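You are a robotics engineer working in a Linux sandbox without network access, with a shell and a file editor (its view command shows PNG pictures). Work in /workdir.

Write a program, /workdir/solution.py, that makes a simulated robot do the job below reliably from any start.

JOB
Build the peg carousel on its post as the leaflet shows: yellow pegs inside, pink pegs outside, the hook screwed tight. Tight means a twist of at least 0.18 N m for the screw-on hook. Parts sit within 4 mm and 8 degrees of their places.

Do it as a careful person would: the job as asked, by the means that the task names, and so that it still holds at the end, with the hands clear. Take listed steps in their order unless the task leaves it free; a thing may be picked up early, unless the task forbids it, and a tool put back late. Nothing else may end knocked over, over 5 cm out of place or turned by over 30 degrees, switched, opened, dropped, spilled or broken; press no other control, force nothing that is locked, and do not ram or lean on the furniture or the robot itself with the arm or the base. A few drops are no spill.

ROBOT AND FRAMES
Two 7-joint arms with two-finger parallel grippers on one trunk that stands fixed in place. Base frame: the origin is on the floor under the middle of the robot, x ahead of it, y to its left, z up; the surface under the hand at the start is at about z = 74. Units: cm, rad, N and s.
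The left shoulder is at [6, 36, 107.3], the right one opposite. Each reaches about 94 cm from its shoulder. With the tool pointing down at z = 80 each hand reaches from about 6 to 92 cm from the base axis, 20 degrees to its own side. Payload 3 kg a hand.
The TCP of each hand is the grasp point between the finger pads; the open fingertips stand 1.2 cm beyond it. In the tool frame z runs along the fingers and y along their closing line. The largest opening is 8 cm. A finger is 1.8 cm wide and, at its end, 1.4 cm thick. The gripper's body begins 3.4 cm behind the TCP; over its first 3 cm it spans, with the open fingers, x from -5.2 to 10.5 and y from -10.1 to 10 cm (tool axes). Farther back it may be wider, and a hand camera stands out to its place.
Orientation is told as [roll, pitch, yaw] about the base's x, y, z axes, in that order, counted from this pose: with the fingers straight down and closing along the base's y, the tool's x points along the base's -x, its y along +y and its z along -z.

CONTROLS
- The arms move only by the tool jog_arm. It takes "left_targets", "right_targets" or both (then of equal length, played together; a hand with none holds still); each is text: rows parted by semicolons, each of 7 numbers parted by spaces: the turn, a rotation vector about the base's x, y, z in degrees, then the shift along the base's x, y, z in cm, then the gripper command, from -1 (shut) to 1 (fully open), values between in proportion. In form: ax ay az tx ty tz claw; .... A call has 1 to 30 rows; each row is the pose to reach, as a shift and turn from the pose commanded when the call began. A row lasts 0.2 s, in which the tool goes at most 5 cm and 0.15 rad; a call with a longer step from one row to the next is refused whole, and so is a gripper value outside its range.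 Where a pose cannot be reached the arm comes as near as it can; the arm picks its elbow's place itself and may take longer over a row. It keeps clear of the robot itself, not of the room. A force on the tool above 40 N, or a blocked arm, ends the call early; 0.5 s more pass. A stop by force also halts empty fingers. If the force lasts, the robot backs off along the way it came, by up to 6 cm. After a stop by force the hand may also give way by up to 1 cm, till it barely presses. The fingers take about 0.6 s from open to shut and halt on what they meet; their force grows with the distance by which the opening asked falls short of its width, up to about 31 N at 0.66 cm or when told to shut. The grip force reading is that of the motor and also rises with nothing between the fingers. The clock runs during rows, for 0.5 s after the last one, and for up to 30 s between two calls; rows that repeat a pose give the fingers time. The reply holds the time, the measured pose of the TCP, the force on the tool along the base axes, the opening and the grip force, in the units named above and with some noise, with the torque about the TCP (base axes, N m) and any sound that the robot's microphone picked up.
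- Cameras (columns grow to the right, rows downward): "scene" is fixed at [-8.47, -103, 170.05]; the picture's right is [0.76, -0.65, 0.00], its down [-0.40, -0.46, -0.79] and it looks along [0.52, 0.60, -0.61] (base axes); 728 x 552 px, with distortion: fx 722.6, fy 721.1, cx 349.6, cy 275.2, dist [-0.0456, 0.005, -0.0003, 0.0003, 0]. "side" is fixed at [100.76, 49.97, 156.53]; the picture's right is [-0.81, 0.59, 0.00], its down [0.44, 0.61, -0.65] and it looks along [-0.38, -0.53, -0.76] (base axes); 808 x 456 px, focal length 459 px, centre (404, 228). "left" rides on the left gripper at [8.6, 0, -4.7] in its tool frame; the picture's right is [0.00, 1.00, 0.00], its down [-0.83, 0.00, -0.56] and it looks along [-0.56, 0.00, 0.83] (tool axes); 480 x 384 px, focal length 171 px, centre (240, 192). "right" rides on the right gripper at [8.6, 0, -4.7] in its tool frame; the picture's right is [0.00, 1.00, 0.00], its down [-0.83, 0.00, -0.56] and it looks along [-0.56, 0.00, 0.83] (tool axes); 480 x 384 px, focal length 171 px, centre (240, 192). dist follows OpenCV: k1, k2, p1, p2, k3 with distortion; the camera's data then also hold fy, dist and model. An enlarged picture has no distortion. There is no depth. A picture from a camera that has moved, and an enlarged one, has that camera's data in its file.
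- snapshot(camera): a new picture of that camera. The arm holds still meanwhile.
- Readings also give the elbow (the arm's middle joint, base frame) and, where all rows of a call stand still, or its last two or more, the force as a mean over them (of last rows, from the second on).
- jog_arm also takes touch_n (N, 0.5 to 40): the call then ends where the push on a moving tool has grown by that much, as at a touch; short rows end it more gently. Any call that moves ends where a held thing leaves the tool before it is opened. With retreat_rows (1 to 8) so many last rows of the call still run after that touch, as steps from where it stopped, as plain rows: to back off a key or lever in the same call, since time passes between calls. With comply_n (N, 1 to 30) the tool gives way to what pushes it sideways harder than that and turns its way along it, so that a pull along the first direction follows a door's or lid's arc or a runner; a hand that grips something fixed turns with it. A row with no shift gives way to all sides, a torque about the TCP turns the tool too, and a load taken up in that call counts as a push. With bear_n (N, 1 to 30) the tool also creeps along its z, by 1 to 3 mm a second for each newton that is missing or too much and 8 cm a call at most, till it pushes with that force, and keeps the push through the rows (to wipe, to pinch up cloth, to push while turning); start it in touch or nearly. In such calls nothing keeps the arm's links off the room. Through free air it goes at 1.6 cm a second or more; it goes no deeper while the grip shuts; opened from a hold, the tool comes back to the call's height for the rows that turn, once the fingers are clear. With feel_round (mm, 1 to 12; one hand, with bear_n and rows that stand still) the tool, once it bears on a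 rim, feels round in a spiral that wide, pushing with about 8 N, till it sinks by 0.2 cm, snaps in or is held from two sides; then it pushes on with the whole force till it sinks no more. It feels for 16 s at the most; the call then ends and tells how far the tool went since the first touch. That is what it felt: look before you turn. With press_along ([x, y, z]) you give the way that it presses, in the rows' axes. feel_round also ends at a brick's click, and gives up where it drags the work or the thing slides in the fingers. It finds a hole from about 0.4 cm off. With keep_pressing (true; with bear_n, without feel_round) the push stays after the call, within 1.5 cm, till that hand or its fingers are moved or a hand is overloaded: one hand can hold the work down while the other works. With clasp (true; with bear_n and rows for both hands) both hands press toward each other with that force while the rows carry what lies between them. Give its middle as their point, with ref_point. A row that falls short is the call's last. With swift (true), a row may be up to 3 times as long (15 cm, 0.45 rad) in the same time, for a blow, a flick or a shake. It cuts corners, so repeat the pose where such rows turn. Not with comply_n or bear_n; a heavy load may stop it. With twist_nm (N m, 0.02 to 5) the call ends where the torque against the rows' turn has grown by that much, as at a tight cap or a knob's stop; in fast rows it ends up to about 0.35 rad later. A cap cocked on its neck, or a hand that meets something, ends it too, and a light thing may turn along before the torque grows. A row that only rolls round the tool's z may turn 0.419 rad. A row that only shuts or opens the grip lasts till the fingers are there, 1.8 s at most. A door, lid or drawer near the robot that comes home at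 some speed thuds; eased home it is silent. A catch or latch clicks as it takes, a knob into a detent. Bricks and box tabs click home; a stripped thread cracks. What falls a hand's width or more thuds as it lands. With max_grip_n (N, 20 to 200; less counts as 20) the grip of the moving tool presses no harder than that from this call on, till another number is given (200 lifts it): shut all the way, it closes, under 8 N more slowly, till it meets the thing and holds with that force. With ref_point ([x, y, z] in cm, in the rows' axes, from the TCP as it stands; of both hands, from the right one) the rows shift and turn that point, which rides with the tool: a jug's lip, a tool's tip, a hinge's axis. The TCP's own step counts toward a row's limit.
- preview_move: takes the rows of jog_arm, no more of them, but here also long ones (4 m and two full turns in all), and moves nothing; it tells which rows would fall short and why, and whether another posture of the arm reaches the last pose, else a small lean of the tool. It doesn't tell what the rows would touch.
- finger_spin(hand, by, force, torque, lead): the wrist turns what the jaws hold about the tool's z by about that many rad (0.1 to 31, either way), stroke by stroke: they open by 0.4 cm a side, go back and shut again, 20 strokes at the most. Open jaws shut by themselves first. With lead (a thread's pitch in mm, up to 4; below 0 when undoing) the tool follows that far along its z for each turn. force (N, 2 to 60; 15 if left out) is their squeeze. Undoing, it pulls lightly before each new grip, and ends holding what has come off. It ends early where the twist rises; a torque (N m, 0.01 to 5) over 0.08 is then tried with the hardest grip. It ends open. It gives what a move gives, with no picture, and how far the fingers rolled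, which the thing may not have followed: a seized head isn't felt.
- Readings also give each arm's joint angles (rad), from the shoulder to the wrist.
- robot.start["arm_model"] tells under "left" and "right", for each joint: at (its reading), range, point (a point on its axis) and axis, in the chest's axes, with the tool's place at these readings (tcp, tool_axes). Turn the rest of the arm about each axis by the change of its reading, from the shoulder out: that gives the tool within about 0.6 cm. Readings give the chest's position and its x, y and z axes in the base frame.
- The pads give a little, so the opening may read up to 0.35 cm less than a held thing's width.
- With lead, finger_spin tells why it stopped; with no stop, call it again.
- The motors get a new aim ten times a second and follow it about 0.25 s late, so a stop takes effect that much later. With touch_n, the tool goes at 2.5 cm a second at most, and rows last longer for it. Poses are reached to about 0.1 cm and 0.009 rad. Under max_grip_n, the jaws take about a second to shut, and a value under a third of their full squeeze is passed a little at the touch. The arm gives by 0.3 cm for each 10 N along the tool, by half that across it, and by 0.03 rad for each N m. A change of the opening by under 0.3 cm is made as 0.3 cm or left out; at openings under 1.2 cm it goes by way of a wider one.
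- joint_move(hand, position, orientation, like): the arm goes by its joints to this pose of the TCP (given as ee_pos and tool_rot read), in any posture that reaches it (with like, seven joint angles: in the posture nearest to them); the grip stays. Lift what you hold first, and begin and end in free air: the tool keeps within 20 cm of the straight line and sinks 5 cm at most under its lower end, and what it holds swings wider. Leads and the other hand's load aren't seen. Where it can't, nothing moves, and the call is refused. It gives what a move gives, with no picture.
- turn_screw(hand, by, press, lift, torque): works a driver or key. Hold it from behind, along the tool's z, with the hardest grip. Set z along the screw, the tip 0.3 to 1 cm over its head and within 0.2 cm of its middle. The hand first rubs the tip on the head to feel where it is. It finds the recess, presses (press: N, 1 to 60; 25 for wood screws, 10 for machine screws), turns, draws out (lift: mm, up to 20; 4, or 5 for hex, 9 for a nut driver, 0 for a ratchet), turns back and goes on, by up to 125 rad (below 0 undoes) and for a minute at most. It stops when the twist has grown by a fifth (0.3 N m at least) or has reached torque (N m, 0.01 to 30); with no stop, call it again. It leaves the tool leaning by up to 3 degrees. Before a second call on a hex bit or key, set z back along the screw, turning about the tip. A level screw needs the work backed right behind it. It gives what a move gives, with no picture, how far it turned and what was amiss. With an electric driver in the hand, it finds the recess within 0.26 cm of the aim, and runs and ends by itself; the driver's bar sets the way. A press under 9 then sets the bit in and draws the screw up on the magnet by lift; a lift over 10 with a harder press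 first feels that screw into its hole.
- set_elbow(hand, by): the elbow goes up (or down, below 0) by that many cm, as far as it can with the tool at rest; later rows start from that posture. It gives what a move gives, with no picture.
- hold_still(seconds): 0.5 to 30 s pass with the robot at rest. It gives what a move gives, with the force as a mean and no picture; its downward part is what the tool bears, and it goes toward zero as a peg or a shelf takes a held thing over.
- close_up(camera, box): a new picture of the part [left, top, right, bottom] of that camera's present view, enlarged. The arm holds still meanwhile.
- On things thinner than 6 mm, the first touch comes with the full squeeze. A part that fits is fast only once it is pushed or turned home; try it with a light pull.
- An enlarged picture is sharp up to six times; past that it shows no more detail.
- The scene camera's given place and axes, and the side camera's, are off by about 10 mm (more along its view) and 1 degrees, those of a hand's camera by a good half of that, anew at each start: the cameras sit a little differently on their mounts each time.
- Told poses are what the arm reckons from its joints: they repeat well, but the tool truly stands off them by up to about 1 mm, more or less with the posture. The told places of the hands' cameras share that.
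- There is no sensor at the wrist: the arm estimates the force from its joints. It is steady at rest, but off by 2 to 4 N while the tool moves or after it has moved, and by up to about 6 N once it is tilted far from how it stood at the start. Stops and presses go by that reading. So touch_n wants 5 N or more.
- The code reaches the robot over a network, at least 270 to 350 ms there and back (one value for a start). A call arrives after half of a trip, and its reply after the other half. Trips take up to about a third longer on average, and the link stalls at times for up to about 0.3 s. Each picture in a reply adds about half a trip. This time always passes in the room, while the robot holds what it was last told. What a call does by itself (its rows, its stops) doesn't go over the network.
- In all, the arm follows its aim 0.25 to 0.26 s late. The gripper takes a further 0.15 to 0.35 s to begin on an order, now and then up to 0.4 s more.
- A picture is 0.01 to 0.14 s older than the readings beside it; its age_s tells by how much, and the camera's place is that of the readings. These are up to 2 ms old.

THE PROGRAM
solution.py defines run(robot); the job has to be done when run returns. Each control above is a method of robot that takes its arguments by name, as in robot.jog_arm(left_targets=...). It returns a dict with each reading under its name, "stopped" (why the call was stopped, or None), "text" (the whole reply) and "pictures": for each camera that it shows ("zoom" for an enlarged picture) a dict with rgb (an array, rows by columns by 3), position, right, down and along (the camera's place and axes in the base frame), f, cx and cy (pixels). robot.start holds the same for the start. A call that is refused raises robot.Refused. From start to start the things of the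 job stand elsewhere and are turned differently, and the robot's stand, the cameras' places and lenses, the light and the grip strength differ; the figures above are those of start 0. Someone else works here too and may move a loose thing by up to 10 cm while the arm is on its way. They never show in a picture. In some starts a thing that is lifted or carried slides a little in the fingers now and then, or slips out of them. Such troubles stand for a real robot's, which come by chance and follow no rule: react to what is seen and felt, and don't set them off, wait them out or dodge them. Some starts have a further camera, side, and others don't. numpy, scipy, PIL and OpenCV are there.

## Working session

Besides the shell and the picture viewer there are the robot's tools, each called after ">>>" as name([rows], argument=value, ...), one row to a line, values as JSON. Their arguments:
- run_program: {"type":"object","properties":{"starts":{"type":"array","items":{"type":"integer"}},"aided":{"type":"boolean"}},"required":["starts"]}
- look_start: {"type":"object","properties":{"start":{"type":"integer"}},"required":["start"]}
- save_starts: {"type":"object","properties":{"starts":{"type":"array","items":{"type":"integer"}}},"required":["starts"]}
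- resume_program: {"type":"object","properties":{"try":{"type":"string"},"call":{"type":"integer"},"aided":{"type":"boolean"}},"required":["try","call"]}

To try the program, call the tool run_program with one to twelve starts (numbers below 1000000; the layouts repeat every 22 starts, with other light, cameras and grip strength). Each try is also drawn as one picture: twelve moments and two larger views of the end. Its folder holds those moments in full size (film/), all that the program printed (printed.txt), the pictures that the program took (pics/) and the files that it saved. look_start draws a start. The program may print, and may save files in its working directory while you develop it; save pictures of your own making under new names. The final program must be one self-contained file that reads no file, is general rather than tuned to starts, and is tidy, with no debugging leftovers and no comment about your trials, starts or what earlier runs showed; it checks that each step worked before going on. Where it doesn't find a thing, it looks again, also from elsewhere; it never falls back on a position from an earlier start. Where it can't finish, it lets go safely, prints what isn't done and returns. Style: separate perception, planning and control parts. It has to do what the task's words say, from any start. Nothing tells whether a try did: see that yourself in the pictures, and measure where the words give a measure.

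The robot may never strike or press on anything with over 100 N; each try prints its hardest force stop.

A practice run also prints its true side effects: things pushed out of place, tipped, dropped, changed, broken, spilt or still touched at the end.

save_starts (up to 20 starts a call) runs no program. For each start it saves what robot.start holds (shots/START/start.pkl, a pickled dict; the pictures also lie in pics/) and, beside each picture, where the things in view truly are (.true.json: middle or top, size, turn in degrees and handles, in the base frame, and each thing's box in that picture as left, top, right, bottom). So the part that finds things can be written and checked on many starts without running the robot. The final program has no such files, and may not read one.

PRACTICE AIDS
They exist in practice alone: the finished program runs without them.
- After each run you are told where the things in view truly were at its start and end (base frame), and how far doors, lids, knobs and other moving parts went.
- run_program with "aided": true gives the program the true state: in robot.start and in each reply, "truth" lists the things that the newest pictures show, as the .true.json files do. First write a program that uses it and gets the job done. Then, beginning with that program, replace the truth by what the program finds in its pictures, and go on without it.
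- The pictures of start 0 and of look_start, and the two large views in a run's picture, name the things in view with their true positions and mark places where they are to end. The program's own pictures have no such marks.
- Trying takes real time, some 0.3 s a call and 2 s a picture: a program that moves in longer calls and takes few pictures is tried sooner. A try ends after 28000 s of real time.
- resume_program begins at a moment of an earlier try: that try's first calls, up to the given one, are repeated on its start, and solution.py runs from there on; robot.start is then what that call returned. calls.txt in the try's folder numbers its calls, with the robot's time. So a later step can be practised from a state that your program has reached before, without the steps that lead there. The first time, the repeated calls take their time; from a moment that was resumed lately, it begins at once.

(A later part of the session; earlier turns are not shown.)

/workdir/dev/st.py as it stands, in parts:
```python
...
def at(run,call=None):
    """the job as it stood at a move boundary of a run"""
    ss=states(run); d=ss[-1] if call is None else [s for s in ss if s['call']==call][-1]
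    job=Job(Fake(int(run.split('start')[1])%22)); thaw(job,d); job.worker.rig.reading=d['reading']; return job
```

```bash
cd /workdir; cat src/b_shapes.py; cat src/c_fit.py
```

```text
# ======================================================================================================================
# The things of the job, as measured. Each frame has its z up where the thing sits in the finished carousel.
# ======================================================================================================================

ARM_THICKNESS, ARM_WIDTH, ARM_END, ARM_SOCKET_TOP = 1.2, 2.7, 12.5, 2.8
ARM_HOLES = {"yellow": 5.3, "pink": 10.8}
HUB_DECK, HUB_PIN_RADIUS, HUB_PIN_TOP, HUB_SHOULDER, HUB_TOP = 2.9, 3.5, 5.6, 5.7, 7.4
PEG_LENGTH, PEG_HEAD, PEG_HEAD_RADIUS, PEG_SHANK_END = 6.9, 1.3, 1.1, 2.9
HOOK_RING_MIDDLE, HOOK_RING_RADIUS, HOOK_WIRE, HOOK_CAUGHT, HOOK_PITCH = 5.4, 1.7, 0.42, 6.5, 0.25
POST_PLATE, POST_SHOULDER, SPIGOT_LENGTH = 1.0, 8.6, 2.15
RACK_HALF, RACK_TOP, RACK_PITCH, PEG_IN_RACK = (9.5, 7.0), 6.45, 5.0, 1.4
RACK_HOLES = [(i * RACK_PITCH, j * RACK_PITCH, RACK_TOP) for i in (-1.5, -0.5, 0.5, 1.5) for j in (-1, 0, 1)]
LEAFLET_WIDTH, LEAFLET_HEIGHT, LEAFLET_LEAN = 42.0, 29.7, 0.47

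ARM = Shape([box((1.025, ARM_END), (-ARM_WIDTH / 2, ARM_WIDTH / 2), (0, ARM_THICKNESS)),
             box((-1.025, 1.025), (-0.93, 0.93), (0, ARM_SOCKET_TOP))],
            [rim(SQUARE * (0.625, 0.525), 0, 0, ARM_SOCKET_TOP),
             *(rim(polygon(20) * 0.88, x, 0, ARM_THICKNESS) for x in ARM_HOLES.values())])

HUB = Shape([lathe([(0, 1.85), (2.4, 1.85)]), lathe([(2.4, 5.1), (HUB_DECK, 5.1)], 48),
             lathe([(HUB_DECK, 1.2), (HUB_SHOULDER, 1.2)]), lathe([(HUB_SHOULDER, 0.8), (7.1, 0.8), (HUB_TOP, 0.6)]),
             *(Solid(SQUARE, [(HUB_DECK, 0.6, 0.5), (5.33, 0.6, 0.5), (HUB_PIN_TOP, 0.45, 0.35)],
                     turn(Z * k * np.pi / 3) @ pose((HUB_PIN_RADIUS, 0, 0))) for k in range(6))])

PEG = Shape([lathe([(-PEG_HEAD, PEG_HEAD_RADIUS), (-0.2, PEG_HEAD_RADIUS), (0, 0.88)]),
             lathe([(-PEG_SHANK_END, 0.78), (-PEG_HEAD, 0.78)]),
             Solid(SQUARE, [(-PEG_LENGTH, 0.3, 0.42), (-6.1, 0.59, 0.42), (-PEG_SHANK_END, 0.59, 0.42)])], rolls=True)


def hook_shape():
    bend = np.linspace(-1.39, 3.25, 11)
    path = [(0, 0, 2.4), (0, 0, 3.5),
            *((HOOK_RING_RADIUS * np.cos(a), 0, HOOK_RING_MIDDLE + HOOK_RING_RADIUS * np.sin(a)) for a in bend)]
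    return Shape([lathe([(0, 2.9), (0.5, 2.9)], 40), lathe([(0.5, 1.5), (2.2, 1.5), (2.4, 1.3)])],
                 soft=[rod(a, b, HOOK_WIRE) for a, b in zip(path, path[1:])], rolls=True)


HOOK = hook_shape()
PLATE = box((-4, 4), (-4, 4), (0, POST_PLATE))
COLUMN = [lathe([(POST_PLATE, 1.6), (POST_SHOULDER, 1.6)]),
          lathe([(POST_SHOULDER, 0.92), (POST_SHOULDER + SPIGOT_LENGTH - 0.28, 0.92), (POST_SHOULDER + SPIGOT_LENGTH, 0.7)], 6)]
POST = Shape([PLATE, box((-1.2, 1.2), (-6.2, 6.2), (0, 0.22)), *COLUMN])


def rack_shape():
    (a, b), board, floor, wall = RACK_HALF, 0.7, 0.55, 0.8
    return Shape([box((-a, a), (-b, b), (RACK_TOP - board, RACK_TOP)), box((-a, a), (-b, b), (0, floor)),
                  box((-a, wall - a), (-b, b), (floor, RACK_TOP - board)),
                  box((a - wall, a), (-b, b), (floor, RACK_TOP - board))],
                 [rim(polygon(16) * 0.86, *hole) for hole in RACK_HOLES], 0.4)


RACK = rack_shape()
LEAFLET = Shape([box((0, 0.2), (-LEAFLET_WIDTH / 2, LEAFLET_WIDTH / 2), (0, LEAFLET_HEIGHT), turn(Y * LEAFLET_LEAN))],
                spacing=0.8)


@dataclass
class Fitting:
    """How parts of one kind go on their carrier: the places there, how far they slide on, and the most lean of the hand."""
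    carrier: str
    places: list
    entry: float
    spins: np.ndarray
    lean: float
    push: float = 12.0


def peg_fitting(colour):
    return Fitting("arm", [pose((ARM_HOLES[colour], 0, ARM_THICKNESS + PEG_HEAD))], PEG_LENGTH - PEG_HEAD, all_round(24), 0.55)


FITTINGS = {
    "hub": Fitting("post", [pose(Z * POST_SHOULDER) @ turn(Z * np.pi / 6)], SPIGOT_LENGTH, all_round(6), 0.85),
    "arm": Fitting("hub", [turn(Z * angle) @ pose((HUB_PIN_RADIUS, 0, HUB_DECK)) for angle in all_round(6)],
                   HUB_PIN_TOP - HUB_DECK, np.zeros(1), 0.85),
    "hook": Fitting("hub", [pose(Z * HOOK_CAUGHT)], HUB_TOP - HOOK_CAUGHT, all_round(24), 0.15),
    "yellow peg": peg_fitting("yellow"),
    "pink peg": peg_fitting("pink"),
}

# The gripper, in its tool frame.
FINGER_REACH, FINGER_HALF_WIDTH, MAX_OPENING = 1.2, 0.9, 8.0
CAMERA_MOUNT = pose((8.6, 0, -4.7), frame((-0.56, 0, 0.83), Y))
PALM_SOLIDS = [Solid(SQUARE, [(-12.4, 3.2, 10.3), (-9.0, 3.2, 10.3), (-3.4, 1.9, 10.2)]),
               box((-5.25, -2.0), (-1.6, 1.6), (-8.1, -4.45)),
               lathe([(-25.0, 4.7), (-10.6, 4.7)], 10),
               box((-3.8, 3.8), (-9.7, 9.7), (-15.6, -11.0))]
CAMERA_SOLIDS = [box((-1.45, 1.45), (-1.45, 1.45), (-3.0, -0.3), CAMERA_MOUNT), rod((3, 0, -9.3), (8.5, 0, -7.2), 0.7, 6)]


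def finger_solid(opening, side):
    outline = np.array([(1, 0), (1, 1), (-1, 1), (-1, 0)])
    levels = [(-3.4, 1.08, 2.56), (-2.15, 1.05, 2.56), (FINGER_REACH, FINGER_HALF_WIDTH, 1.42)]
    return Solid(outline, levels, turn(Z * np.pi * (side < 0)) @ pose((0, opening / 2, 0)))


FINGER = Shape([finger_solid(0, 1)])
GRIPPER_BODY = Shape(PALM_SOLIDS + CAMERA_SOLIDS, spacing=0.7)


@lru_cache(None)
def _gripper_shape(opening, with_camera):
    return Shape([finger_solid(opening, 1), finger_solid(opening, -1), *PALM_SOLIDS, *CAMERA_SOLIDS * with_camera], spacing=0.6)


def gripper_shape(opening, with_camera=True):
    return _gripper_shape(round(float(opening), 1), with_camera)


# ======================================================================================================================
# Perception, part 1: pictures, and the fitting of known shapes to their edges
# ======================================================================================================================

VIVID = ("blue", "pink", "yellow")


def ramp(values, low, high):
    return np.clip((values - low) / (high - low), 0, 1)


def sample(image, pixels):
    """The image at these (column, row) places; the first pixel spans 0 to 1."""
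    flat = (pixels.reshape(-1, 2) - 0.5).astype(np.float32)
    count = len(flat)
    flat = np.vstack([flat, np.zeros((-count % 256 + 256, 2), np.float32)]).reshape(-1, 256, 2)
    values = cv2.remap(image, flat, None, cv2.INTER_LINEAR, borderMode=cv2.BORDER_REPLICATE)
    return values.reshape(-1, *image.shape[2:])[:count].reshape(pixels.shape[:-1] + image.shape[2:])


@dataclass
class Camera:
    """What has been learnt about a camera: how it truly sits on its mount, and its colour for the grey table."""
    correction: np.ndarray = field(default_factory=lambda: np.eye(4))
    grey: np.ndarray = field(default_factory=lambda: np.full(3, 55.0))


class View:
    """One picture with its camera's place, and the robot's own parts that may hide things in it."""

    def __init__(self, picture, camera, blockers=()):
        axes = Rotation.from_matrix(np.column_stack([picture["right"], picture["down"], picture["along"]]))
        self.told = pose(picture["position"], axes.as_matrix())
        self.camera, self.blockers = camera, list(blockers)
        self.rgb = picture["rgb"]
        self.f, self.centre = float(picture["f"]), np.array([picture["cx"], picture["cy"]], float)
        self.size = np.array(self.rgb.shape[1::-1])
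        self._cache = {}

    @property
    def at(self):
        return self.told @ self.camera.correction

    @property
    def eye(self):
        return self.at[:3, 3]

    def project(self, points):
        local = apply(inverse(self.at), points)
        depth = local[..., 2]
        return local[..., :2] / np.maximum(depth, 0.5)[..., None] * self.f + self.centre, depth

    def frames(self, points, margin=2):
        pixels, depth = self.project(points)
        return (depth > 1) & ((pixels > margin) & (pixels < self.size - margin)).all(-1)

    def blocked(self, points, things=(), grow=0.1):
        """Whether the robot or one of these things lies between the camera and each point."""
        out, eye, things = np.zeros(len(points), bool), self.eye, (*self.blockers, *things)
        if len(points) and things:
            middles = np.array([thing.middle for thing in things]) - eye
            off_line = (middles ** 2).sum(1) - np.maximum(unit(points - eye) @ middles.T, 0).max(0) ** 2
            for thing in itertools.compress(things, off_line < np.array([thing.shape.radius + 0.3 for thing in things]) ** 2):
                back = inverse(thing.at)
                out |= thing.shape.hides(apply(back, eye), apply(back, points), -grow, 0.99)
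        return out

    def look_up(self, image, poses, points, layers=0):
        """The image's value at each point for each pose; the image has a border that stands for all beyond it."""
        local = (inverse(self.at) @ poses)[:, :3].astype(np.float32)
        x, y, z = (local[:, i, :3] @ points.T.astype(np.float32) + local[:, i, 3:] for i in range(3))
        scale = np.float32(self.f) / np.maximum(z, 0.5)
        columns = (x * scale + np.float32(self.centre[0] + 1)).clip(0, self.size[0] + 1).astype(np.int32)
        rows = (y * scale + np.float32(self.centre[1] + 1)).clip(0, self.size[1] + 1).astype(np.int32)
        return image.reshape(-1, *image.shape[-2:])[layers, rows, columns]

    def sharpness(self, height):
        """For each pixel, a weight that grows with the detail in which it shows a level plane."""
        columns, rows = ((np.arange(count) + 0.5 - middle) / self.f for count, middle in zip(self.size, self.centre))
        sink = -(self.at[2, 0] * columns + self.at[2, 1] * rows[:, None] + self.at[2, 2])
        per_cm = self.f * np.maximum(sink, 0) / (self.eye[2] - height) / np.sqrt(1 + columns ** 2 + rows[:, None] ** 2)
        return (np.minimum(per_cm, 12) ** 2 / 25).astype(np.float32)

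    def cover(self, things, grow=0):
        """The pixels that these things take up, widened by some pixels."""
        mask = np.zeros(self.rgb.shape[:2], np.uint8)
        for thing in things:
            for solid in thing.shape.solids:
                pixels, depth = self.project(apply(thing.at, solid.rings.reshape(-1, 3)))
                if (depth > 0.5).sum() > 2:
                    hull = cv2.convexHull((pixels[depth > 0] - 0.5).clip(-4000, 4000).astype(np.float32))
                    cv2.fillConvexPoly(mask, np.round(hull * 4).astype(np.int32), 1, shift=2)
        return cv2.dilate(mask, np.ones((2 * grow + 1,) * 2, np.uint8)) > 0

    def edge_maps(self, slack):
        """For each of eight directions, from 0 to 1, whether an edge runs across it within `slack` pixels."""
        if ("edges", slack) not in self._cache:
            image = self.blurred(1.4 if slack > 2 else 0.7)
            level = np.linalg.norm(image, axis=2) + 40
            across, down = (cv2.Sobel(image, cv2.CV_32F, k, 1 - k, scale=0.25) for k in (1, 0))
            xx, xy, yy = ((a * b).sum(2) for a, b in ((across, across), (across, down), (down, down)))
            strength = ramp(np.sqrt(np.sqrt(xx + yy) / level), 0.12, 0.3)
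            disc = cv2.getStructuringElement(cv2.MORPH_ELLIPSE, (2 * slack + 1,) * 2)
            maps = []
            for c, s in polygon(16)[:8].astype(np.float32):
                aligned = ramp((c * c * xx + 2 * c * s * xy + s * s * yy) / (xx + yy + 1e-6), 0.7, 0.92)
                maps.append(np.pad(cv2.dilate(cv2.blur(strength * aligned, (3, 3)), disc), 1, constant_values=0.3))
            self._cache["edges", slack] = np.array(maps, np.float32)
        return self._cache["edges", slack]

    def forget_workings(self):
        self._cache.clear()

    def blurred(self, sigma):
        if sigma not in self._cache:
            self._cache[sigma] = cv2.GaussianBlur(self.rgb.astype(np.float32), (0, 0), sigma)
        return self._cache[sigma]

    def colour(self, name):
        """For each pixel, from 0 to 1, how well it shows the named colour."""
        if name not in self._cache:
            rgb = self.blurred(0.7) / self.camera.grey.astype(np.float32)
            total = rgb.sum(2) + 0.08
            red, green, blue = (rgb[..., i] / total for i in range(3))
            tint = np.maximum(np.abs(red - blue), np.abs(red - green))
            self._cache[name] = {
                "blue": lambda: ramp(blue - red, 0.08, 0.2),
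                "pink": lambda: ramp(red - green, 0.06, 0.15) * ramp(blue - green, -0.05, 0.0),
                "yellow": lambda: ramp(green - blue, 0.16, 0.25),
                "wood": lambda: ramp(red - blue, 0.09, 0.15) * ramp(green - blue, 0.2, 0.16) * ramp(green - blue, 0.02, 0.06),
                "white": lambda: ramp(tint, 0.13, 0.08) * ramp(total / 3 / self.table_shade(total / 3, tint), 1.3, 1.75),
                "grey": lambda: ramp(tint, 0.11, 0.07) * ramp(total / 3, 1.9, 1.6) * ramp(total / 3, 0.2, 0.3),
            }[name]().astype(np.float32)
        return self._cache[name]

    @staticmethod
    def table_shade(brightness, tint):
        """How bright the table is in this picture, which may lie in the robot's shadow."""
        neutral = brightness[(tint < 0.08) & (brightness > 0.25) & (brightness < 1.6)]
        return np.percentile(neutral, 50) if neutral.size > 500 else 1.0


@dataclass(eq=False)
class Thing:
    kind: str
    shape: Shape
    at: np.ndarray
    colour: str = None
    views: list = field(default_factory=list)
    state: str = "loose"
    lay_at: list = field(default_factory=list)

    @property
    def middle(self):
        return apply(self.at, self.shape.middle)

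    def moved(self, at):
        return Thing(self.kind, self.shape, at, self.colour)

    def skin(self):
        return apply(self.at, self.shape.skin)

    def distance(self, points):
        return self.shape.distance(apply(inverse(self.at), points))


@dataclass
class Edges:
    """Edge points of a thing, and how far (cm, along `across`) the picture shows each edge from there."""
    index: np.ndarray
    points: np.ndarray
    across: np.ndarray
    offset: np.ndarray
    weight: np.ndarray
    length: np.ndarray
    pixel: np.ndarray


def edges_in_view(thing, view, others):
    """The thing's edge points that the picture should show: their indices, places, ways outward and contour flags."""
    index, across, contour = thing.shape.visible_edges(apply(inverse(thing.at), view.eye))
    points, across = apply(thing.at, thing.shape.points[index]), across @ thing.at[:3, :3].T
    keep = view.frames(points, 4)
    keep[keep] = ~view.blocked(points[keep], others)
    return index[keep], points[keep], across[keep], contour[keep]


def measure_edges(thing, view, reach, others=()):
    """Looks for each visible edge of the thing in the picture, up to `reach` cm to either side."""
    shape = thing.shape
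    index, points, across, contour = edges_in_view(thing, view, others)
    if len(index) < 5:
        return None
    tangents = shape.tangents[index] @ thing.at[:3, :3].T
    pixels = view.project(points)[0]
    along = (view.project(points + 0.01 * tangents)[0] - pixels) / 0.01
    outward = (view.project(points + 0.01 * across)[0] - pixels) / 0.01
    normal = unit(along)[:, ::-1] * (1, -1)
    scale = (normal * outward).sum(1)
    normal, scale = normal * np.sign(scale)[:, None], np.abs(scale) + 1e-6
    span = np.maximum(reach * scale, 2.5)
    steps = np.linspace(-1, 1, 25) * span[:, None]
    stride = span / 12
    sigma = 0.7 * 2 ** int(np.clip(np.round(np.log2(np.median(stride) / 0.7)), 0, 3))
    line = pixels[:, None] + steps[..., None] * normal[:, None]
    aside = (along * shape.length[index, None] / 3)[:, None]
    half = (np.maximum(stride, 1.0)[:, None] * normal)[:, None]
    image = view.blurred(sigma)
    outer = sum(sample(image, line + half + k * aside) for k in (-1, 0, 1)) / 3
    inner = sum(sample(image, line - half + k * aside) for k in (-1, 0, 1)) / 3
    change = np.linalg.norm(outer - inner, axis=2)
    strength = change / (np.linalg.norm(outer + inner, axis=2) / 2 + 40)
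    merit = np.sqrt(strength)
    if thing.colour in VIVID:
        mask = view.colour(thing.colour)
        within, without = sample(mask, line - 1.7 * half), sample(mask, line + 1.7 * half)
        merit = merit * np.where(contour[:, None], 0.25 + 1.2 * np.maximum(within - without, 0),
                                 0.3 + 0.7 * np.maximum(within, without))
    peak = np.zeros(change.shape, bool)
    peak[:, 1:-1] = (change[:, 1:-1] >= change[:, :-2]) & (change[:, 1:-1] > change[:, 2:])
    best = np.argmax(peak * merit * np.exp(-1.2 * np.linspace(-1, 1, 25) ** 2), axis=1).clip(1, 23)
    rows = np.arange(len(best))
    before, top, after = (change[rows, best + k] for k in (-1, 0, 1))
    fine = np.clip(0.5 * (before - after) / np.minimum(before - 2 * top + after, -1e-6), -0.5, 0.5)
    weight = peak[rows, best] * ramp(merit[rows, best], 0.13, 0.36)
    seen_length = shape.length[index] * np.linalg.norm(along, axis=1) / scale
    return Edges(index, points, across, (steps[rows, best] + fine * stride) / scale, weight, seen_length.clip(0, 1), 1 / scale)


def twisted(at, step, about):
    """The pose after a small shift and a small turn round a point."""
    return pose(about + step[:3]) @ turn(step[3:]) @ pose(-about) @ at


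def leeway(shifts, turns, axes=np.eye(3)):
    """How far a fit may move a thing along and about some axes, as a covariance."""
    both = np.kron(np.eye(2), axes)
    return both @ np.diag(np.square([*shifts, *turns])) @ both.T


STANDING = leeway((1, 1, 0.01), (0.001, 0.001, 0.3))
LYING = leeway((1, 1, 0.05), (0.015, 0.015, 0.3))
PROPPED = leeway((1, 1, 0.1), (0.04, 0.04, 0.3))
LEANING = leeway((1, 1, 1), (0.3, 0.3, 0.3))
CARRYING = leeway((0.3, 0.3, 0.03), (0.004, 0.004, 0.06))
SETTLING = leeway((0.3, 0.3, 0.3), (0.05, 0.05, 0.1))
MOUNT_LEEWAY = leeway((0.5, 0.5, 0.6), (0.012, 0.012, 0.012))


def edge_weights(edges, reach):
    noise = 0.012 + 0.4 * edges.pixel
    band = np.maximum(0.6 * reach, 2.5 * noise)
    return edges.weight * edges.length / noise ** 2 / (1 + (2 * edges.offset / band) ** 2) ** 2


def fit(things, views, leeways, reaches, others=(), cameras=()):
    """Moves the things till their edges lie on those in the views (or in their own); `cameras` are fitted too."""
    count = len(things)
    first = [thing.at.copy() for thing in things]
    spreads = [room + np.outer(*[np.r_[0, 0, 0, thing.at[:3, 2]]] * 2) * thing.shape.rolls for thing, room in zip(things, leeways)]
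    belief = np.linalg.inv(block_diag(*spreads, *[MOUNT_LEEWAY] * len(cameras)))
    slot = {id(camera): count + k for k, camera in enumerate(cameras)}
    for reach in np.repeat(reaches, 2):
        drift = [np.r_[thing.middle - apply(at, thing.shape.middle), rotvec(thing.at[:3, :3] @ at[:3, :3].T)]
                 for thing, at in zip(things, first)]
        drift += [np.r_[camera.correction[:3, 3], rotvec(camera.correction[:3, :3])] for camera in cameras]
        normal, pull = belief.copy(), -belief @ np.concatenate(drift)
        for k, thing, view in ((k, thing, view) for k, thing in enumerate(things) for view in views or thing.views):
            edges = measure_edges(thing, view, reach, [other for other in (*things, *others) if other is not thing])
            if edges is None:
                continue
            slope = np.zeros((len(edges.points), len(pull)))
            slope[:, 6 * k:6 * k + 6] = np.hstack([edges.across, np.cross(edges.points - thing.middle, edges.across)])
            if id(view.camera) in slot:
                axes, at = view.at[:3, :3], 6 * slot[id(view.camera)]
                slope[:, at:at + 6] = -np.hstack([edges.across @ axes, np.cross(edges.points - view.eye, edges.across) @ axes])
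            weights = edge_weights(edges, reach)
            normal += slope.T @ (slope * weights[:, None])
            pull += slope.T @ (weights * edges.offset)
        steps = np.linalg.solve(normal, pull).reshape(-1, 6)
        for thing, step in zip(things, steps):
            thing.at = twisted(thing.at, step, thing.middle)
        for camera, step in zip(cameras, steps[count:]):
            camera.correction = camera.correction @ pose(step[:3], rot(step[3:]))


def edge_agreement(thing, views, others=(), within=0.06):
    """The share of the thing's visible edges that the pictures show where they should be."""
    found = total = 0.0
    for view in views:
        edges = measure_edges(thing, view, 0.15, others)
        if edges is not None:
            found += (edges.length * np.minimum(2 * edges.weight, 1) * (np.abs(edges.offset) < within + edges.pixel)).sum()
            total += edges.length.sum()
    return found / total if total > 3 else 0.0


def edge_scores(thing, view, poses, slack, others):
    """For many poses near the thing's own, roughly how many of its edges the picture shows within `slack` cm."""
    index, points, _, _ = edges_in_view(thing, view, others)
    if len(index) < 5:
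        return np.zeros(len(poses))
    some = np.argsort(thing.shape.length[index].cumsum() % 1)[:160]
    index, points = index[some], points[some]
    along = view.project(points + 0.01 * thing.shape.tangents[index] @ thing.at[:3, :3].T)[0] - view.project(points)[0]
    layers = np.round(np.arctan2(along[:, 0], -along[:, 1]) * 8 / np.pi).astype(int) % 8
    maps = view.edge_maps(int(np.clip(round(slack * view.f / np.linalg.norm(thing.middle - view.eye)), 0, 8)))
    weights = thing.shape.length[index] / thing.shape.length[index].sum()
    return view.look_up(maps, poses, thing.shape.points[index], layers) @ weights


def poses_round(at, pivot, shift, angle, step, lever):
    """A grid of poses: shifted in the plane of the pivot's x and y, and turned about its z."""
    shifts = step * np.arange(-round(shift / step), round(shift / step) + 1)
    angles = step / lever * np.arange(-round(angle * lever / step), round(angle * lever / step) + 1)
    moves = np.array([turn(Z * a) for a in angles]).repeat(len(shifts) ** 2, axis=0)
    moves[:, :2, 3] = np.tile(list(itertools.product(shifts, shifts)), (len(angles), 1))
    return pivot @ moves @ (inverse(pivot) @ at)


def distinct(poses, scores, shape, apart, count):
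    """Indices of the best poses that differ from each other by more than `apart` cm."""
    order = np.argsort(-scores)[:2000]
    marks = np.einsum("nij,mj->nmi", poses[order, :3, :3], shape.core[:4]) + poses[order, None, :3, 3]
    chosen = []
    while len(order) and len(chosen) < count:
        chosen.append(order[0])
        other = np.linalg.norm(marks - marks[0], axis=2).max(1) > apart
        order, marks = order[other], marks[other]
    return chosen


def locate(thing, views, shift, angle, room, others=(), pivot=None, rolls=()):
    """Searches round the thing's pose (level, or in a pivot's plane), fits it, and tells how well its edges agree."""
    pivot = pose(thing.middle) if pivot is None else pivot
    step = max(0.14, shift / 9)
    poses = poses_round(thing.at, pivot, shift, angle, step, 0.7 * thing.shape.radius)
    scores = np.mean([edge_scores(thing, view, poses, 0.6 * step, others) for view in views], axis=0)
    if thing.colour in VIVID:
        scores += np.mean([view.look_up(np.pad(view.colour(thing.colour), 1, mode="edge"), poses, thing.shape.core).mean(1)
                           for view in views], axis=0)
    starts = [thing.at, *poses[distinct(poses, scores, thing.shape, 2.5 * step, 3)]]
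    tries = [thing.moved(at) for at in (*starts, *(starts[1] @ turn(Z * roll) for roll in rolls))]
    for trial in tries:
        fit([trial], views, [room], (1.8 * step, 0.15, 0.1), others)
    agreements = np.array([edge_agreement(trial, views, others) for trial in tries])
    best = np.argmax(agreements - 0.02 * np.array([gap(trial.at, thing.at)[0] for trial in tries]))
    thing.at = tries[best].at
    return agreements[best]


def reconcile(sightings, cameras):
    """Moves standing things and the cameras on their mounts till they agree with (thing, view, pose seen there)."""
    things = list(dict.fromkeys(thing for thing, _, _ in sightings))
    first = [thing.at for thing in things]
    pixels = [view.project(apply(at, thing.shape.core[:6]))[0] for thing, view, at in sightings]

    def misses(values):
        mounts, moves = values[:6 * len(cameras)].reshape(-1, 6), values[6 * len(cameras):].reshape(-1, 3)
        for camera, mount in zip(cameras, mounts * np.sqrt(MOUNT_LEEWAY.diagonal())):
            camera.correction = pose(mount[:3], rot(mount[3:]))
        for thing, at, (x, y, angle) in zip(things, first, moves):
            thing.at = pose((x, y, 0)) @ at @ turn(0.1 * angle * at[2, :3])
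        seen = [view.project(apply(thing.at, thing.shape.core[:6]))[0] for thing, view, _ in sightings]
        return np.r_[np.ravel(np.subtract(seen, pixels)) * np.repeat([170 / view.f for _, view, _ in sightings], 12), mounts.ravel() / 2]

    misses(least_squares(misses, np.zeros(6 * len(cameras) + 3 * len(things)), loss="soft_l1", max_nfev=15).x)
```

```bash
cd /workdir; cat dev/st.py; cat dev/lg.sh dev/tr.sh; dev/tr.sh 034_start35 6 | cut -c1-200 | head -60
```

```text
import sys; _a=sys.argv; sys.argv=['x']
exec(open('/workdir/dev/why.py').read().split("if __name__=='__main__':\n    for n in map")[0]); sys.argv=_a
def at(run,call=None):
    """the job as it stood at a move boundary of a run"""
    ss=states(run); d=ss[-1] if call is None else [s for s in ss if s['call']==call][-1]
    job=Job(Fake(int(run.split('start')[1])%22)); thaw(job,d); job.worker.rig.reading=d['reading']; return job
#!/bin/bash
# lg.sh RUN FROM TO [all]: the log between two call numbers
awk -v a=$2 -v b=$3 '/^#/{n=substr($1,2)+0} n>=a&&n<=b' /workdir/runs/$1*/log.txt | grep -v "^      twist \|elbow" | { [ -z "$4" ] && grep -v "refit\|see_in_hand\|shut " || cat; } | sed 's/stop jog_arm stopped in//; s/the commanded pose is now the measured one//; s/the force on the tool changed by as much as was asked; the commanded pose now lies on the row.* (\[/touch ([/; s/  */ /g; s/0000000[0-9]*//; s/ r[0-9]* / /' | cut -c1-150 | uniq -c | sed 's/^ *1 //'
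#!/bin/bash
# tr.sh RUN [context]: troubles with a little context
grep -v "^      twist \|elbow" /workdir/runs/$1*/log.txt -h | sed 's/stop jog_arm stopped in//; s/the commanded pose is now the measured one//; s/  */ /g; s/0000000[0-9]*//' | grep -B${2:-3} '!!' | cut -c1-170
#254 t526 r544 hand_over to left [-0. -0.76 -3.01] [ 65.66 -21.25 83.71]
 #262 see_in_hand pink peg agree 0.97 moved [-0.07 -0.07 -0.17] tilt 11.9 turn 12.2
#262 t550 r559 put_down right pink peg site(0, 0, -0.6) [ 68.05 -59.3 78.57] tilt43 open3.6 cost0.12
 #269 see_in_hand pink peg agree 1.00 moved [-0.08 -0.11 0.01] tilt 0.6 turn 0.9
 #275 refit pink peg agree 0.51 moved [-1.07 0.7 -0.01] tilt 4.6 turn 5.6
 #276 refit hook agree 0.97 moved [0.08 0.09 0.01] tilt 0.2 turn 5.7
 !! the pink peg isn't where it was
--
 #876 refit yellow peg agree 0.76 moved [0.1 0.17 0.09] tilt 0.8 turn 127.5
 #876 refit yellow peg agree 0.40 moved [ 0.5 -0.17 0.03] tilt 0.3 turn 42.0
#876 t1808 r1573 press_home Thing(kind='yellow peg', shape=<<run_pat [62.74 8.77 87.85]
 shut 0.00 force 32.4 [-0.8 0.4 1.1]
 #884 refit yellow peg agree 0.86 moved [-0.09 -0.05 -0.06] tilt 0.6 turn 124.1
 #884 refit yellow peg agree 0.87 moved [ 0.56 -0.04 0.15] tilt 0.5 turn 138.1
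 !! the yellow peg isn't seen in its place
```

```bash
cd /workdir; dev/lg.sh 034_start35 800 1000 all | cut -c1-170 | head -90; ls runs/034_start35/pics | tail -30 | tr '\n' ' '
```

```text
#804 t1661 hand_over to right [0. 0. 0.22] [60.31 19.04 92.81]
 #813 see_in_hand yellow peg agree 0.88 moved [-0.03 0.02 -0.01] tilt 0.9 turn 4.1
 shut 2.05 force 44.9 [ 0.2 -1.6 1.6]
 #821 see_in_hand yellow peg agree 0.97 moved [ 0.04 0.02 -0. ] tilt 0.9 turn 5.2
#821 t1692 hand_over to left [-0. -0.76 -3.01] [60.02 18.79 92.85]
 #829 see_in_hand yellow peg agree 0.93 moved [-0.03 0.03 -0.02] tilt 0.7 turn 1.3
 shut 1.35 force 45.3 [3. 1.5 2.7]
 #837 see_in_hand yellow peg agree 0.86 moved [ 0.04 -0.4 0.25] tilt 1.0 turn 1.0
#837 t1723 hand_over to right [0. 0. 0.05] [58.79 19.03 92.73]
 #848 see_in_hand yellow peg agree 0.85 moved [ 0.2 0.23 -0.14] tilt 1.1 turn 2.7
 shut 2.05 force 44.7 [ 1.3 -3. 0.4]
 #856 see_in_hand yellow peg agree 0.96 moved [0.01 0.05 0.07] tilt 0.7 turn 0.8
#856 t1762 mount on arm [62.85 8.92 87.92] tilt1 cost0.05
 #861 see_in_hand yellow peg agree 0.81 moved [-0.08 0. -0.12] tilt 0.3 turn 3.4
 #861 refit arm agree 0.99 moved [-0.02 -0.03 0. ] tilt 0.2 turn 0.2
 #863 see_in_hand yellow peg agree 0.79 moved [ 0.02 0.09 -0.07] tilt 0.5 turn 50.8
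 #863 refit arm agree 0.99 moved [-0.03 -0.02 -0. ] tilt 0.2 turn 0.2
 #869 refit yellow peg agree 0.39 moved [0.47 0.09 0.06] tilt 0.4 turn 11.5
 #869 refit yellow peg agree 0.91 moved [ 0.54 -0.15 0.15] tilt 0.5 turn 50.9
 #876 refit yellow peg agree 0.76 moved [0.1 0.17 0.09] tilt 0.8 turn 127.5
 #876 refit yellow peg agree 0.40 moved [ 0.5 -0.17 0.03] tilt 0.3 turn 42.0
#876 t1808 press_home Thing(kind='yellow peg', shape=<<run_pat [62.74 8.77 87.85]
 shut 0.00 force 32.4 [-0.8 0.4 1.1]
 #884 refit yellow peg agree 0.86 moved [-0.09 -0.05 -0.06] tilt 0.6 turn 124.1
 #884 refit yellow peg agree 0.87 moved [ 0.56 -0.04 0.15] tilt 0.5 turn 138.1
 !! the yellow peg isn't seen in its place
#884 t1820 search
#887 t1826 pick left yellow peg site(0, 0, -2.75) [66.17 44.07 75.59] tilt15 open3.4 cost0.41
 #890 refit yellow peg agree 0.99 moved [-0.01 -0.08 -0.01] tilt 1.0 turn 3.1
 shut 1.38 force 45.3 [0.9 0.2 2.4]
 #895 see_in_hand yellow peg agree 0.97 moved [0.07 0.09 0.02] tilt 0.2 turn 0.4
#895 t1840 hand_over to right [0. 0. 0.22] [59.94 19.02 92.9 ]
 #903 see_in_hand yellow peg agree 0.92 moved [-0.1 -0.05 -0.12] tilt 1.6 turn 5.3
 shut 2.05 force 45.6 [ 0.5 -3.7 1.9]
 #911 see_in_hand yellow peg agree 0.93 moved [0.08 0.24 0.05] tilt 0.9 turn 4.8
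#911 t1874 mount on arm [55.19 4.38 88.17] tilt16 cost0.38
 #916 see_in_hand yellow peg agree 0.81 moved [ 0.04 -0.02 -0.02] tilt 0.5 turn 3.1
 #916 refit arm agree 0.97 moved [ 0.03 -0. -0.01] tilt 0.1 turn 0.9
 #918 see_in_hand yellow peg agree 0.82 moved [-0.06 -0.01 -0.05] tilt 0.1 turn 1.1
 #918 refit arm agree 0.96 moved [-0. -0. -0.01] tilt 0.1 turn 0.1
 #924 refit yellow peg agree 0.90 moved [-0.06 -0.06 0.26] tilt 0.5 turn 3.6
916_zoom.json 916_zoom.png 921_zoom.json 921_zoom.png 923_zoom.json 923_zoom.png 929_zoom.json 929_zoom.png 937_zoom.json 937_zoom.png 945_zoom.json 945_zoom.png 948_left.json 948_left.png 951_zoom.json 951_zoom.png 956_zoom.json 956_zoom.png 963_zoom.json 963_zoom.png 964_zoom.json 964_zoom.png 972_zoom.json 972_zoom.png 977_zoom.json 977_zoom.png 979_zoom.json 979_zoom.png 985_zoom.json 985_zoom.png 
```

```bash
cd /workdir; cat dev/pics.py; python3 dev/pics.py 034_start35 860 887 3; dev/lg.sh 034_start35 924 1200 | cut -c1-150 | tail -22
```

```text
# pics.py RUN FIRST LAST [cols]: montage of the pictures taken between two calls -> /tmp/m.png
import sys,glob,cv2,numpy as np,os
d=glob.glob('/workdir/runs/%s*'%sys.argv[1])[0]; a,b=int(sys.argv[2]),int(sys.argv[3]); cols=int(sys.argv[4]) if len(sys.argv)>4 else 3
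calls=[int(l.split()[0]) for l in open(d+'/calls.txt') if l.split()[-1] in('snapshot','close_up')]
files=sorted((f for f in glob.glob(d+'/pics/*.png') if not os.path.basename(f).startswith('000')),key=lambda f:int(os.path.basename(f).split('_')[0]))
calls=calls[len(calls)-len(files):] if len(files)<len(calls) else calls
ims=[]
for c,f in zip(calls,files):
    if a<=c<=b:
        im=cv2.resize(cv2.imread(f),(1440//cols,1152//cols),interpolation=cv2.INTER_AREA); cv2.putText(im,'#%d %s'%(c,os.path.basename(f)),(4,14),0,.5,(0,255,0)); ims.append(im)
print(len(calls),len(files),len(ims)); ims=ims[:cols*cols+cols]; ims+=[0*ims[0]]*(-len(ims)%cols)
cv2.imwrite('/tmp/m.png',np.vstack([np.hstack(ims[k:k+cols]) for k in range(0,len(ims),cols)]))
190 190 6
```

View /tmp/m.png

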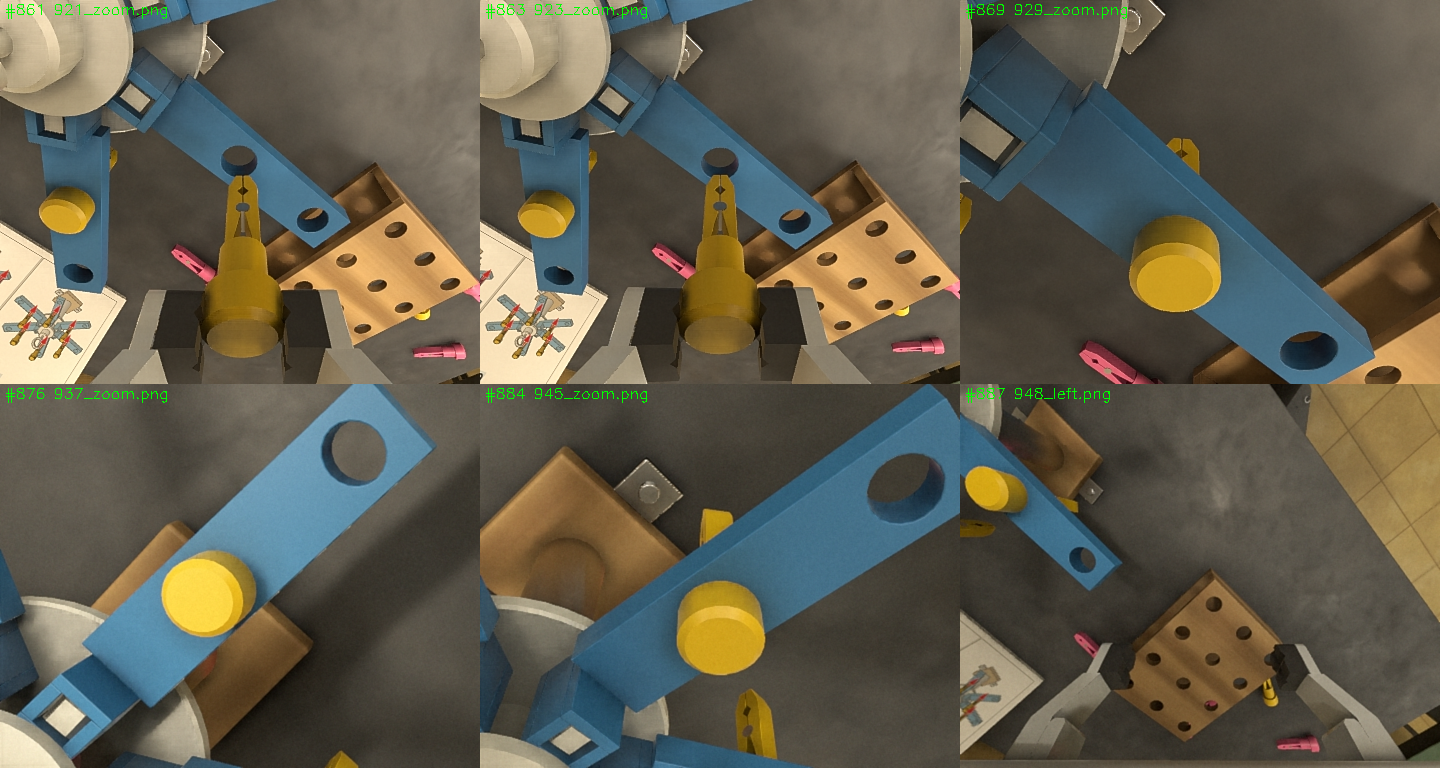

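```bash
cd /workdir; cat > /tmp/a.py <<'E'
exec(open('/workdir/dev/st.py').read())
def show(job,kinds_=None):
    for t in job.scene.things:
        if kinds_ is None or t.kind in kinds_: print(' ',t.kind,t.state,np.round(t.middle,2),'z-axis',np.round(t.at[:3,2],2),'yaw %.1f'%np.degrees(np.arctan2(t.at[1,0],t.at[0,0])))
for c in (856,887,None):
    job=at('034_start35',c); print(c); show(job,('yellow peg','arm','hub'))
E
python3 /tmp/a.py; tail -30 runs/034_start35/log.txt | cut -c1-150 | uniq -c | tail -12; ls runs/034_start35
```

```text
856
  hub mounted [62.92 -0.03 86.15] z-axis [0.01 0.   1.  ] yaw 90.0
  arm mounted [54.91  4.64 86.78] z-axis [0.01 0.   1.  ] yaw 150.2
  arm mounted [70.79  4.82 86.74] z-axis [0.01 0.   1.  ] yaw 31.9
  arm mounted [63.03 -9.25 86.77] z-axis [0. 0. 1.] yaw -88.7
  arm mounted [62.8   9.27 86.74] z-axis [ 0.01 -0.    1.  ] yaw 91.5
  arm mounted [70.89 -4.64 86.77] z-axis [0.01 0.   1.  ] yaw -30.3
  arm mounted [54.89 -4.57 86.78] z-axis [0. 0. 1.] yaw -149.6
  yellow peg mounted [62.5  -8.78 84.58] z-axis [ 0.   -0.02  1.  ] yaw -101.1
  yellow peg mounted [70.53  4.28 84.53] z-axis [0.01 0.01 1.  ] yaw 176.9
  yellow peg mounted [70.38 -4.56 84.46] z-axis [ 0. -0.  1.] yaw 29.6
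  yellow peg loose [65.83 43.46 74.74] z-axis [0.49 0.87 0.11] yaw -28.9
  yellow peg held [57.49 18.07 94.31] z-axis [-0.59 -0.47  0.66] yaw 128.6
  yellow peg mounted [55.53 -4.55 84.51] z-axis [-0.   -0.01  1.  ] yaw 21.1
887
  hub mounted [62.92 -0.03 86.15] z-axis [0.01 0.   1.  ] yaw 90.0
  arm mounted [54.91  4.64 86.78] z-axis [0.01 0.   1.  ] yaw 150.2
  arm mounted [70.79  4.82 86.74] z-axis [0.01 0.   1.  ] yaw 31.9
  arm mounted [63.03 -9.25 86.77] z-axis [0. 0. 1.] yaw -88.7
  arm mounted [62.73  9.21 86.75] z-axis [ 0. -0.  1.] yaw 91.5
  arm mounted [70.89 -4.64 86.77] z-axis [0.01 0.   1.  ] yaw -30.3
  arm mounted [54.89 -4.57 86.78] z-axis [0. 0. 1.] yaw -149.6
  yellow peg mounted [62.5  -8.78 84.58] z-axis [ 0.   -0.02  1.  ] yaw -101.1
  yellow peg mounted [70.53  4.28 84.53] z-axis [0.01 0.01 1.  ] yaw 176.9
  yellow peg mounted [70.38 -4.56 84.46] z-axis [ 0. -0.  1.] yaw 29.6
  yellow peg loose [65.83 43.46 74.74] z-axis [0.49 0.87 0.11] yaw -28.9
  yellow peg mounted [55.53 -4.55 84.51] z-axis [-0.   -0.01  1.  ] yaw 21.1
  yellow peg loose [72.7  -5.18 74.84] z-axis [-0.11  0.99  0.12] yaw 143.6
None
  hub mounted [62.92 -0.03 86.15] z-axis [0.01 0.   1.  ] yaw 90.0
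  arm mounted [54.98  4.71 86.75] z-axis [0.01 0.   1.  ] yaw 149.3
  arm mounted [70.79  4.82 86.74] z-axis [0.01 0.   1.  ] yaw 31.9
  arm mounted [63.03 -9.25 86.77] z-axis [0. 0. 1.] yaw -88.7
  arm mounted [62.73  9.21 86.75] z-axis [ 0. -0.  1.] yaw 91.5
  arm mounted [70.89 -4.64 86.77] z-axis [0.01 0.   1.  ] yaw -30.3
  arm mounted [54.89 -4.57 86.78] z-axis [0. 0. 1.] yaw -149.6
  yellow peg mounted [62.5  -8.78 84.58] z-axis [ 0.   -0.02  1.  ] yaw -101.1
  yellow peg mounted [70.53  4.28 84.53] z-axis [0.01 0.01 1.  ] yaw 176.9
  yellow peg mounted [70.38 -4.56 84.46] z-axis [ 0. -0.  1.] yaw 29.6
  yellow peg mounted [55.33  4.41 84.49] z-axis [-0. -0.  1.] yaw 105.9
  yellow peg mounted [55.53 -4.55 84.51] z-axis [-0.   -0.01  1.  ] yaw 21.1
  yellow peg loose [72.7  -5.18 74.84] z-axis [-0.11  0.99  0.12] yaw 143.6
      1 #895 t1840 r1598 hand_over to right [0.   0.   0.22] [59.94 19.02 92.9 ]
      1       elbow left 2.8 [30.0, 39.0, 129.0] [-0.3, 0.6, 0.4, 1.7, 0.3, 1.4, -1.9]
      1       #903 see_in_hand yellow peg agree 0.92 moved [-0.1  -0.05 -0.12] tilt 1.6 turn 5.3
      1       shut 2.05 force 45.6 [ 0.5 -3.7  1.9]
      1       #911 see_in_hand yellow peg agree 0.93 moved [0.08 0.24 0.05] tilt 0.9 turn 4.8
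      1 #911 t1874 r1628 mount on arm [55.19  4.38 88.17] tilt16 cost0.38
      1       #916 see_in_hand yellow peg agree 0.81 moved [ 0.04 -0.02 -0.02] tilt 0.5 turn 3.1
      1       #916 refit arm agree 0.97 moved [ 0.03 -0.   -0.01] tilt 0.1 turn 0.9
      1       #918 see_in_hand yellow peg agree 0.82 moved [-0.06 -0.01 -0.05] tilt 0.1 turn 1.1
      1       #918 refit arm agree 0.96 moved [-0.   -0.   -0.01] tilt 0.1 turn 0.1
      1       #924 refit yellow peg agree 0.90 moved [-0.06 -0.06  0.26] tilt 0.5 turn 3.6
      1       elbow right 11.2 [-8.0, -27.0, 135.0] [-0.7, -0.8, -0.3, 2.6, -0.2, 1.3, -0.3]
calls.txt
film
film.png
log.txt
pics
printed.txt
solution.py
states.pkl
```

```bash
cd /workdir; dev/tr.sh 034_start37 7 | cut -c1-170 | head -80
```

```text
#81 t185 r298 put_down left pink peg site(0, 0, -2.75) [63.37 18.48 75.76] tilt15 open3.0 cost0.16
 #84 see_in_hand pink peg agree 0.92 moved [ 0.04 -0.09 0.04] tilt 0.3 turn 1.0
 #90 refit pink peg agree 0.97 moved [-0.03 0.09 -0.1 ] tilt 0.1 turn 0.4
#90 t200 r308 pick right hook site(0, 0, 6.85) [ 50.65 -42.7 75.86] tilt0 open2.6 cost0.39
 #95 refit hook agree 0.94 moved [-0.01 -0.02 -0.12] tilt 0.3 turn 1.2
 shut 0.84 force 21.9 [1. 0.1 0. ]
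 #100 see_in_hand hook agree 0.00 moved [0. 0. 0.] tilt 0.0 turn 0.0
 !! the hook can't be made out in the right hand
--
#346 t671 r645 pick right arm site(4, 0, 0.6) [ 63.57 -59.01 75.52] tilt15 open4.5 cost0.30
 #349 refit arm agree 0.99 moved [ 0.12 0.14 -0.08] tilt 0.9 turn 0.9
 shut 2.67 force 22.3 [0.2 0.4 0.2]
 #354 see_in_hand arm agree 0.95 moved [-0.12 0.08 -0.14] tilt 0.6 turn 0.8
#354 t685 r652 mount on hub [ 42.91 -22.41 86.94] tilt16 cost0.31
 #356 row 7 (right hand): the held thing left the tool; ([61.8, -55.5, 96.5], [1.0, 0.0, 0.0])
 sound thud
 !! the arm isn't in the right hand
--
 shut 2.67 force 22.1 [-1. -0.6 1.1]
 #412 see_in_hand arm agree 1.00 moved [-0.01 -0.06 -0.01] tilt 0.1 turn 0.2
#412 t784 r718 mount on hub [ 31.83 -23.48 87.33] tilt14 cost0.40
 #417 see_in_hand arm agree 0.93 moved [-0.04 -0.06 0.02] tilt 0.1 turn 0.1
 #419 see_in_hand arm agree 0.93 moved [-0.05 -0. -0.02] tilt 0.1 turn 0.1
 #422 see_in_hand arm agree 1.00 moved [-0.02 0.08 2.44] tilt 14.0 turn 14.0
 #423 see_in_hand arm agree 1.00 moved [-0.01 -0. 0.03] tilt 0.1 turn 0.1
 !! the arm doesn't go on
#424 t805 r741 mount on hub [ 32.05 -23.53 87.14] tilt1 cost0.49
 #427 see_in_hand arm agree 0.92 moved [ 0.01 -0.02 -0.06] tilt 0.3 turn 0.3
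 #429 see_in_hand arm agree 0.94 moved [-0.01 0.02 -0.01] tilt 0.0 turn 0.1
 #432 see_in_hand arm agree 0.85 moved [-0.07 0.11 2.47] tilt 14.7 turn 14.7
 #433 see_in_hand arm agree 0.85 moved [-0. 0.01 -0.01] tilt 0.1 turn 0.1
 !! the arm doesn't go on
--
 #511 refit arm agree 0.85 moved [-0. 0.02 0.12] tilt 4.3 turn 4.3
 shut 2.67 force 22.2 [1.6 0.1 1.2]
 #516 see_in_hand arm agree 0.98 moved [0.04 0.03 0.03] tilt 2.3 turn 2.3
#516 t970 r877 put_down right arm site(5.5, 0, 0.6) [ 45.8 -65.81 75.6 ] tilt22 open4.1 cost0.03
 #519 see_in_hand arm agree 0.99 moved [-0.02 -0.02 0.03] tilt 0.3 turn 0.4
 #521 row 1 (right hand): the force on the tool changed by as much as was asked; the commanded pose now lies on the row's lin ([45.9, -65.8, 77.0], [1.0, 0.0, 2.0])
 #526 refit arm agree 0.55 moved [ 0.06 0.33 -0.11] tilt 0.8 turn 1.8
 !! the arm isn't where it was
--
 #569 refit arm agree 0.54 moved [-0.05 -0.14 -0.01] tilt 1.2 turn 2.6
 #572 refit arm agree 0.74 moved [-0.12 0.19 -0.07] tilt 0.6 turn 0.7
 #572 refit arm agree 0.50 moved [-0.16 0.01 -0.03] tilt 1.5 turn 1.5
#572 t1062 r959 press_home Thing(kind='arm', shape=<<run_path>.Shap [ 39.87 -31.6 85.4 ]
 shut 0.00 force 17.3 [0.2 0.3 0.3]
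 #583 refit arm agree 0.78 moved [ 0.07 -0.22 0.1 ] tilt 1.0 turn 1.1
 #583 refit arm agree 0.49 moved [-0.1 -0.21 0.03] tilt 0.8 turn 1.8
 !! the arm isn't seen in its place
--
 #600 see_in_hand yellow peg agree 0.96 moved [-0.02 -0.11 0.01] tilt 0.2 turn 0.5
#600 t1136 r1011 hand_over to right [0. 0. 0.05] [64.61 -0.18 87.54]
 #608 see_in_hand yellow peg agree 0.90 moved [ 0.09 0.14 -0.12] tilt 1.5 turn 5.2
 shut 2.10 force 21.8 [ 1.9 1.2 -0.5]
 #616 see_in_hand yellow peg agree 0.88 moved [0.19 0.29 0.05] tilt 2.3 turn 6.8
#616 t1166 r1041 push right arm [ 31.48 -26.26 75.35] from [ 29.29 -35.59 79.28] by [2.08 5.01 0. ] tilt46 cost4.72
 #622 refit arm agree 0.07 moved [ 1.89 -1.6 -0.02] tilt 20.8 turn 20.8
 !! the arm isn't where it was
#623 t1185 r1056 search
#626 t1189 r1074 put_down right yellow peg site(0, 0, -0.6) [ 52.58 -57.28 78.8 ] tilt52 open3.6 cost0.03
 #630 see_in_hand yellow peg agree 0.85 moved [-0.03 -0.03 0.15] tilt 0.8 turn 128.0
 #636 refit yellow peg agree 0.00 moved [0. 0. 0.] tilt 0.0 turn 0.0
 #637 refit arm agree 0.00 moved [0. 0. 0.] tilt 0.0 turn 0.0
 !! the yellow peg isn't where it was
```

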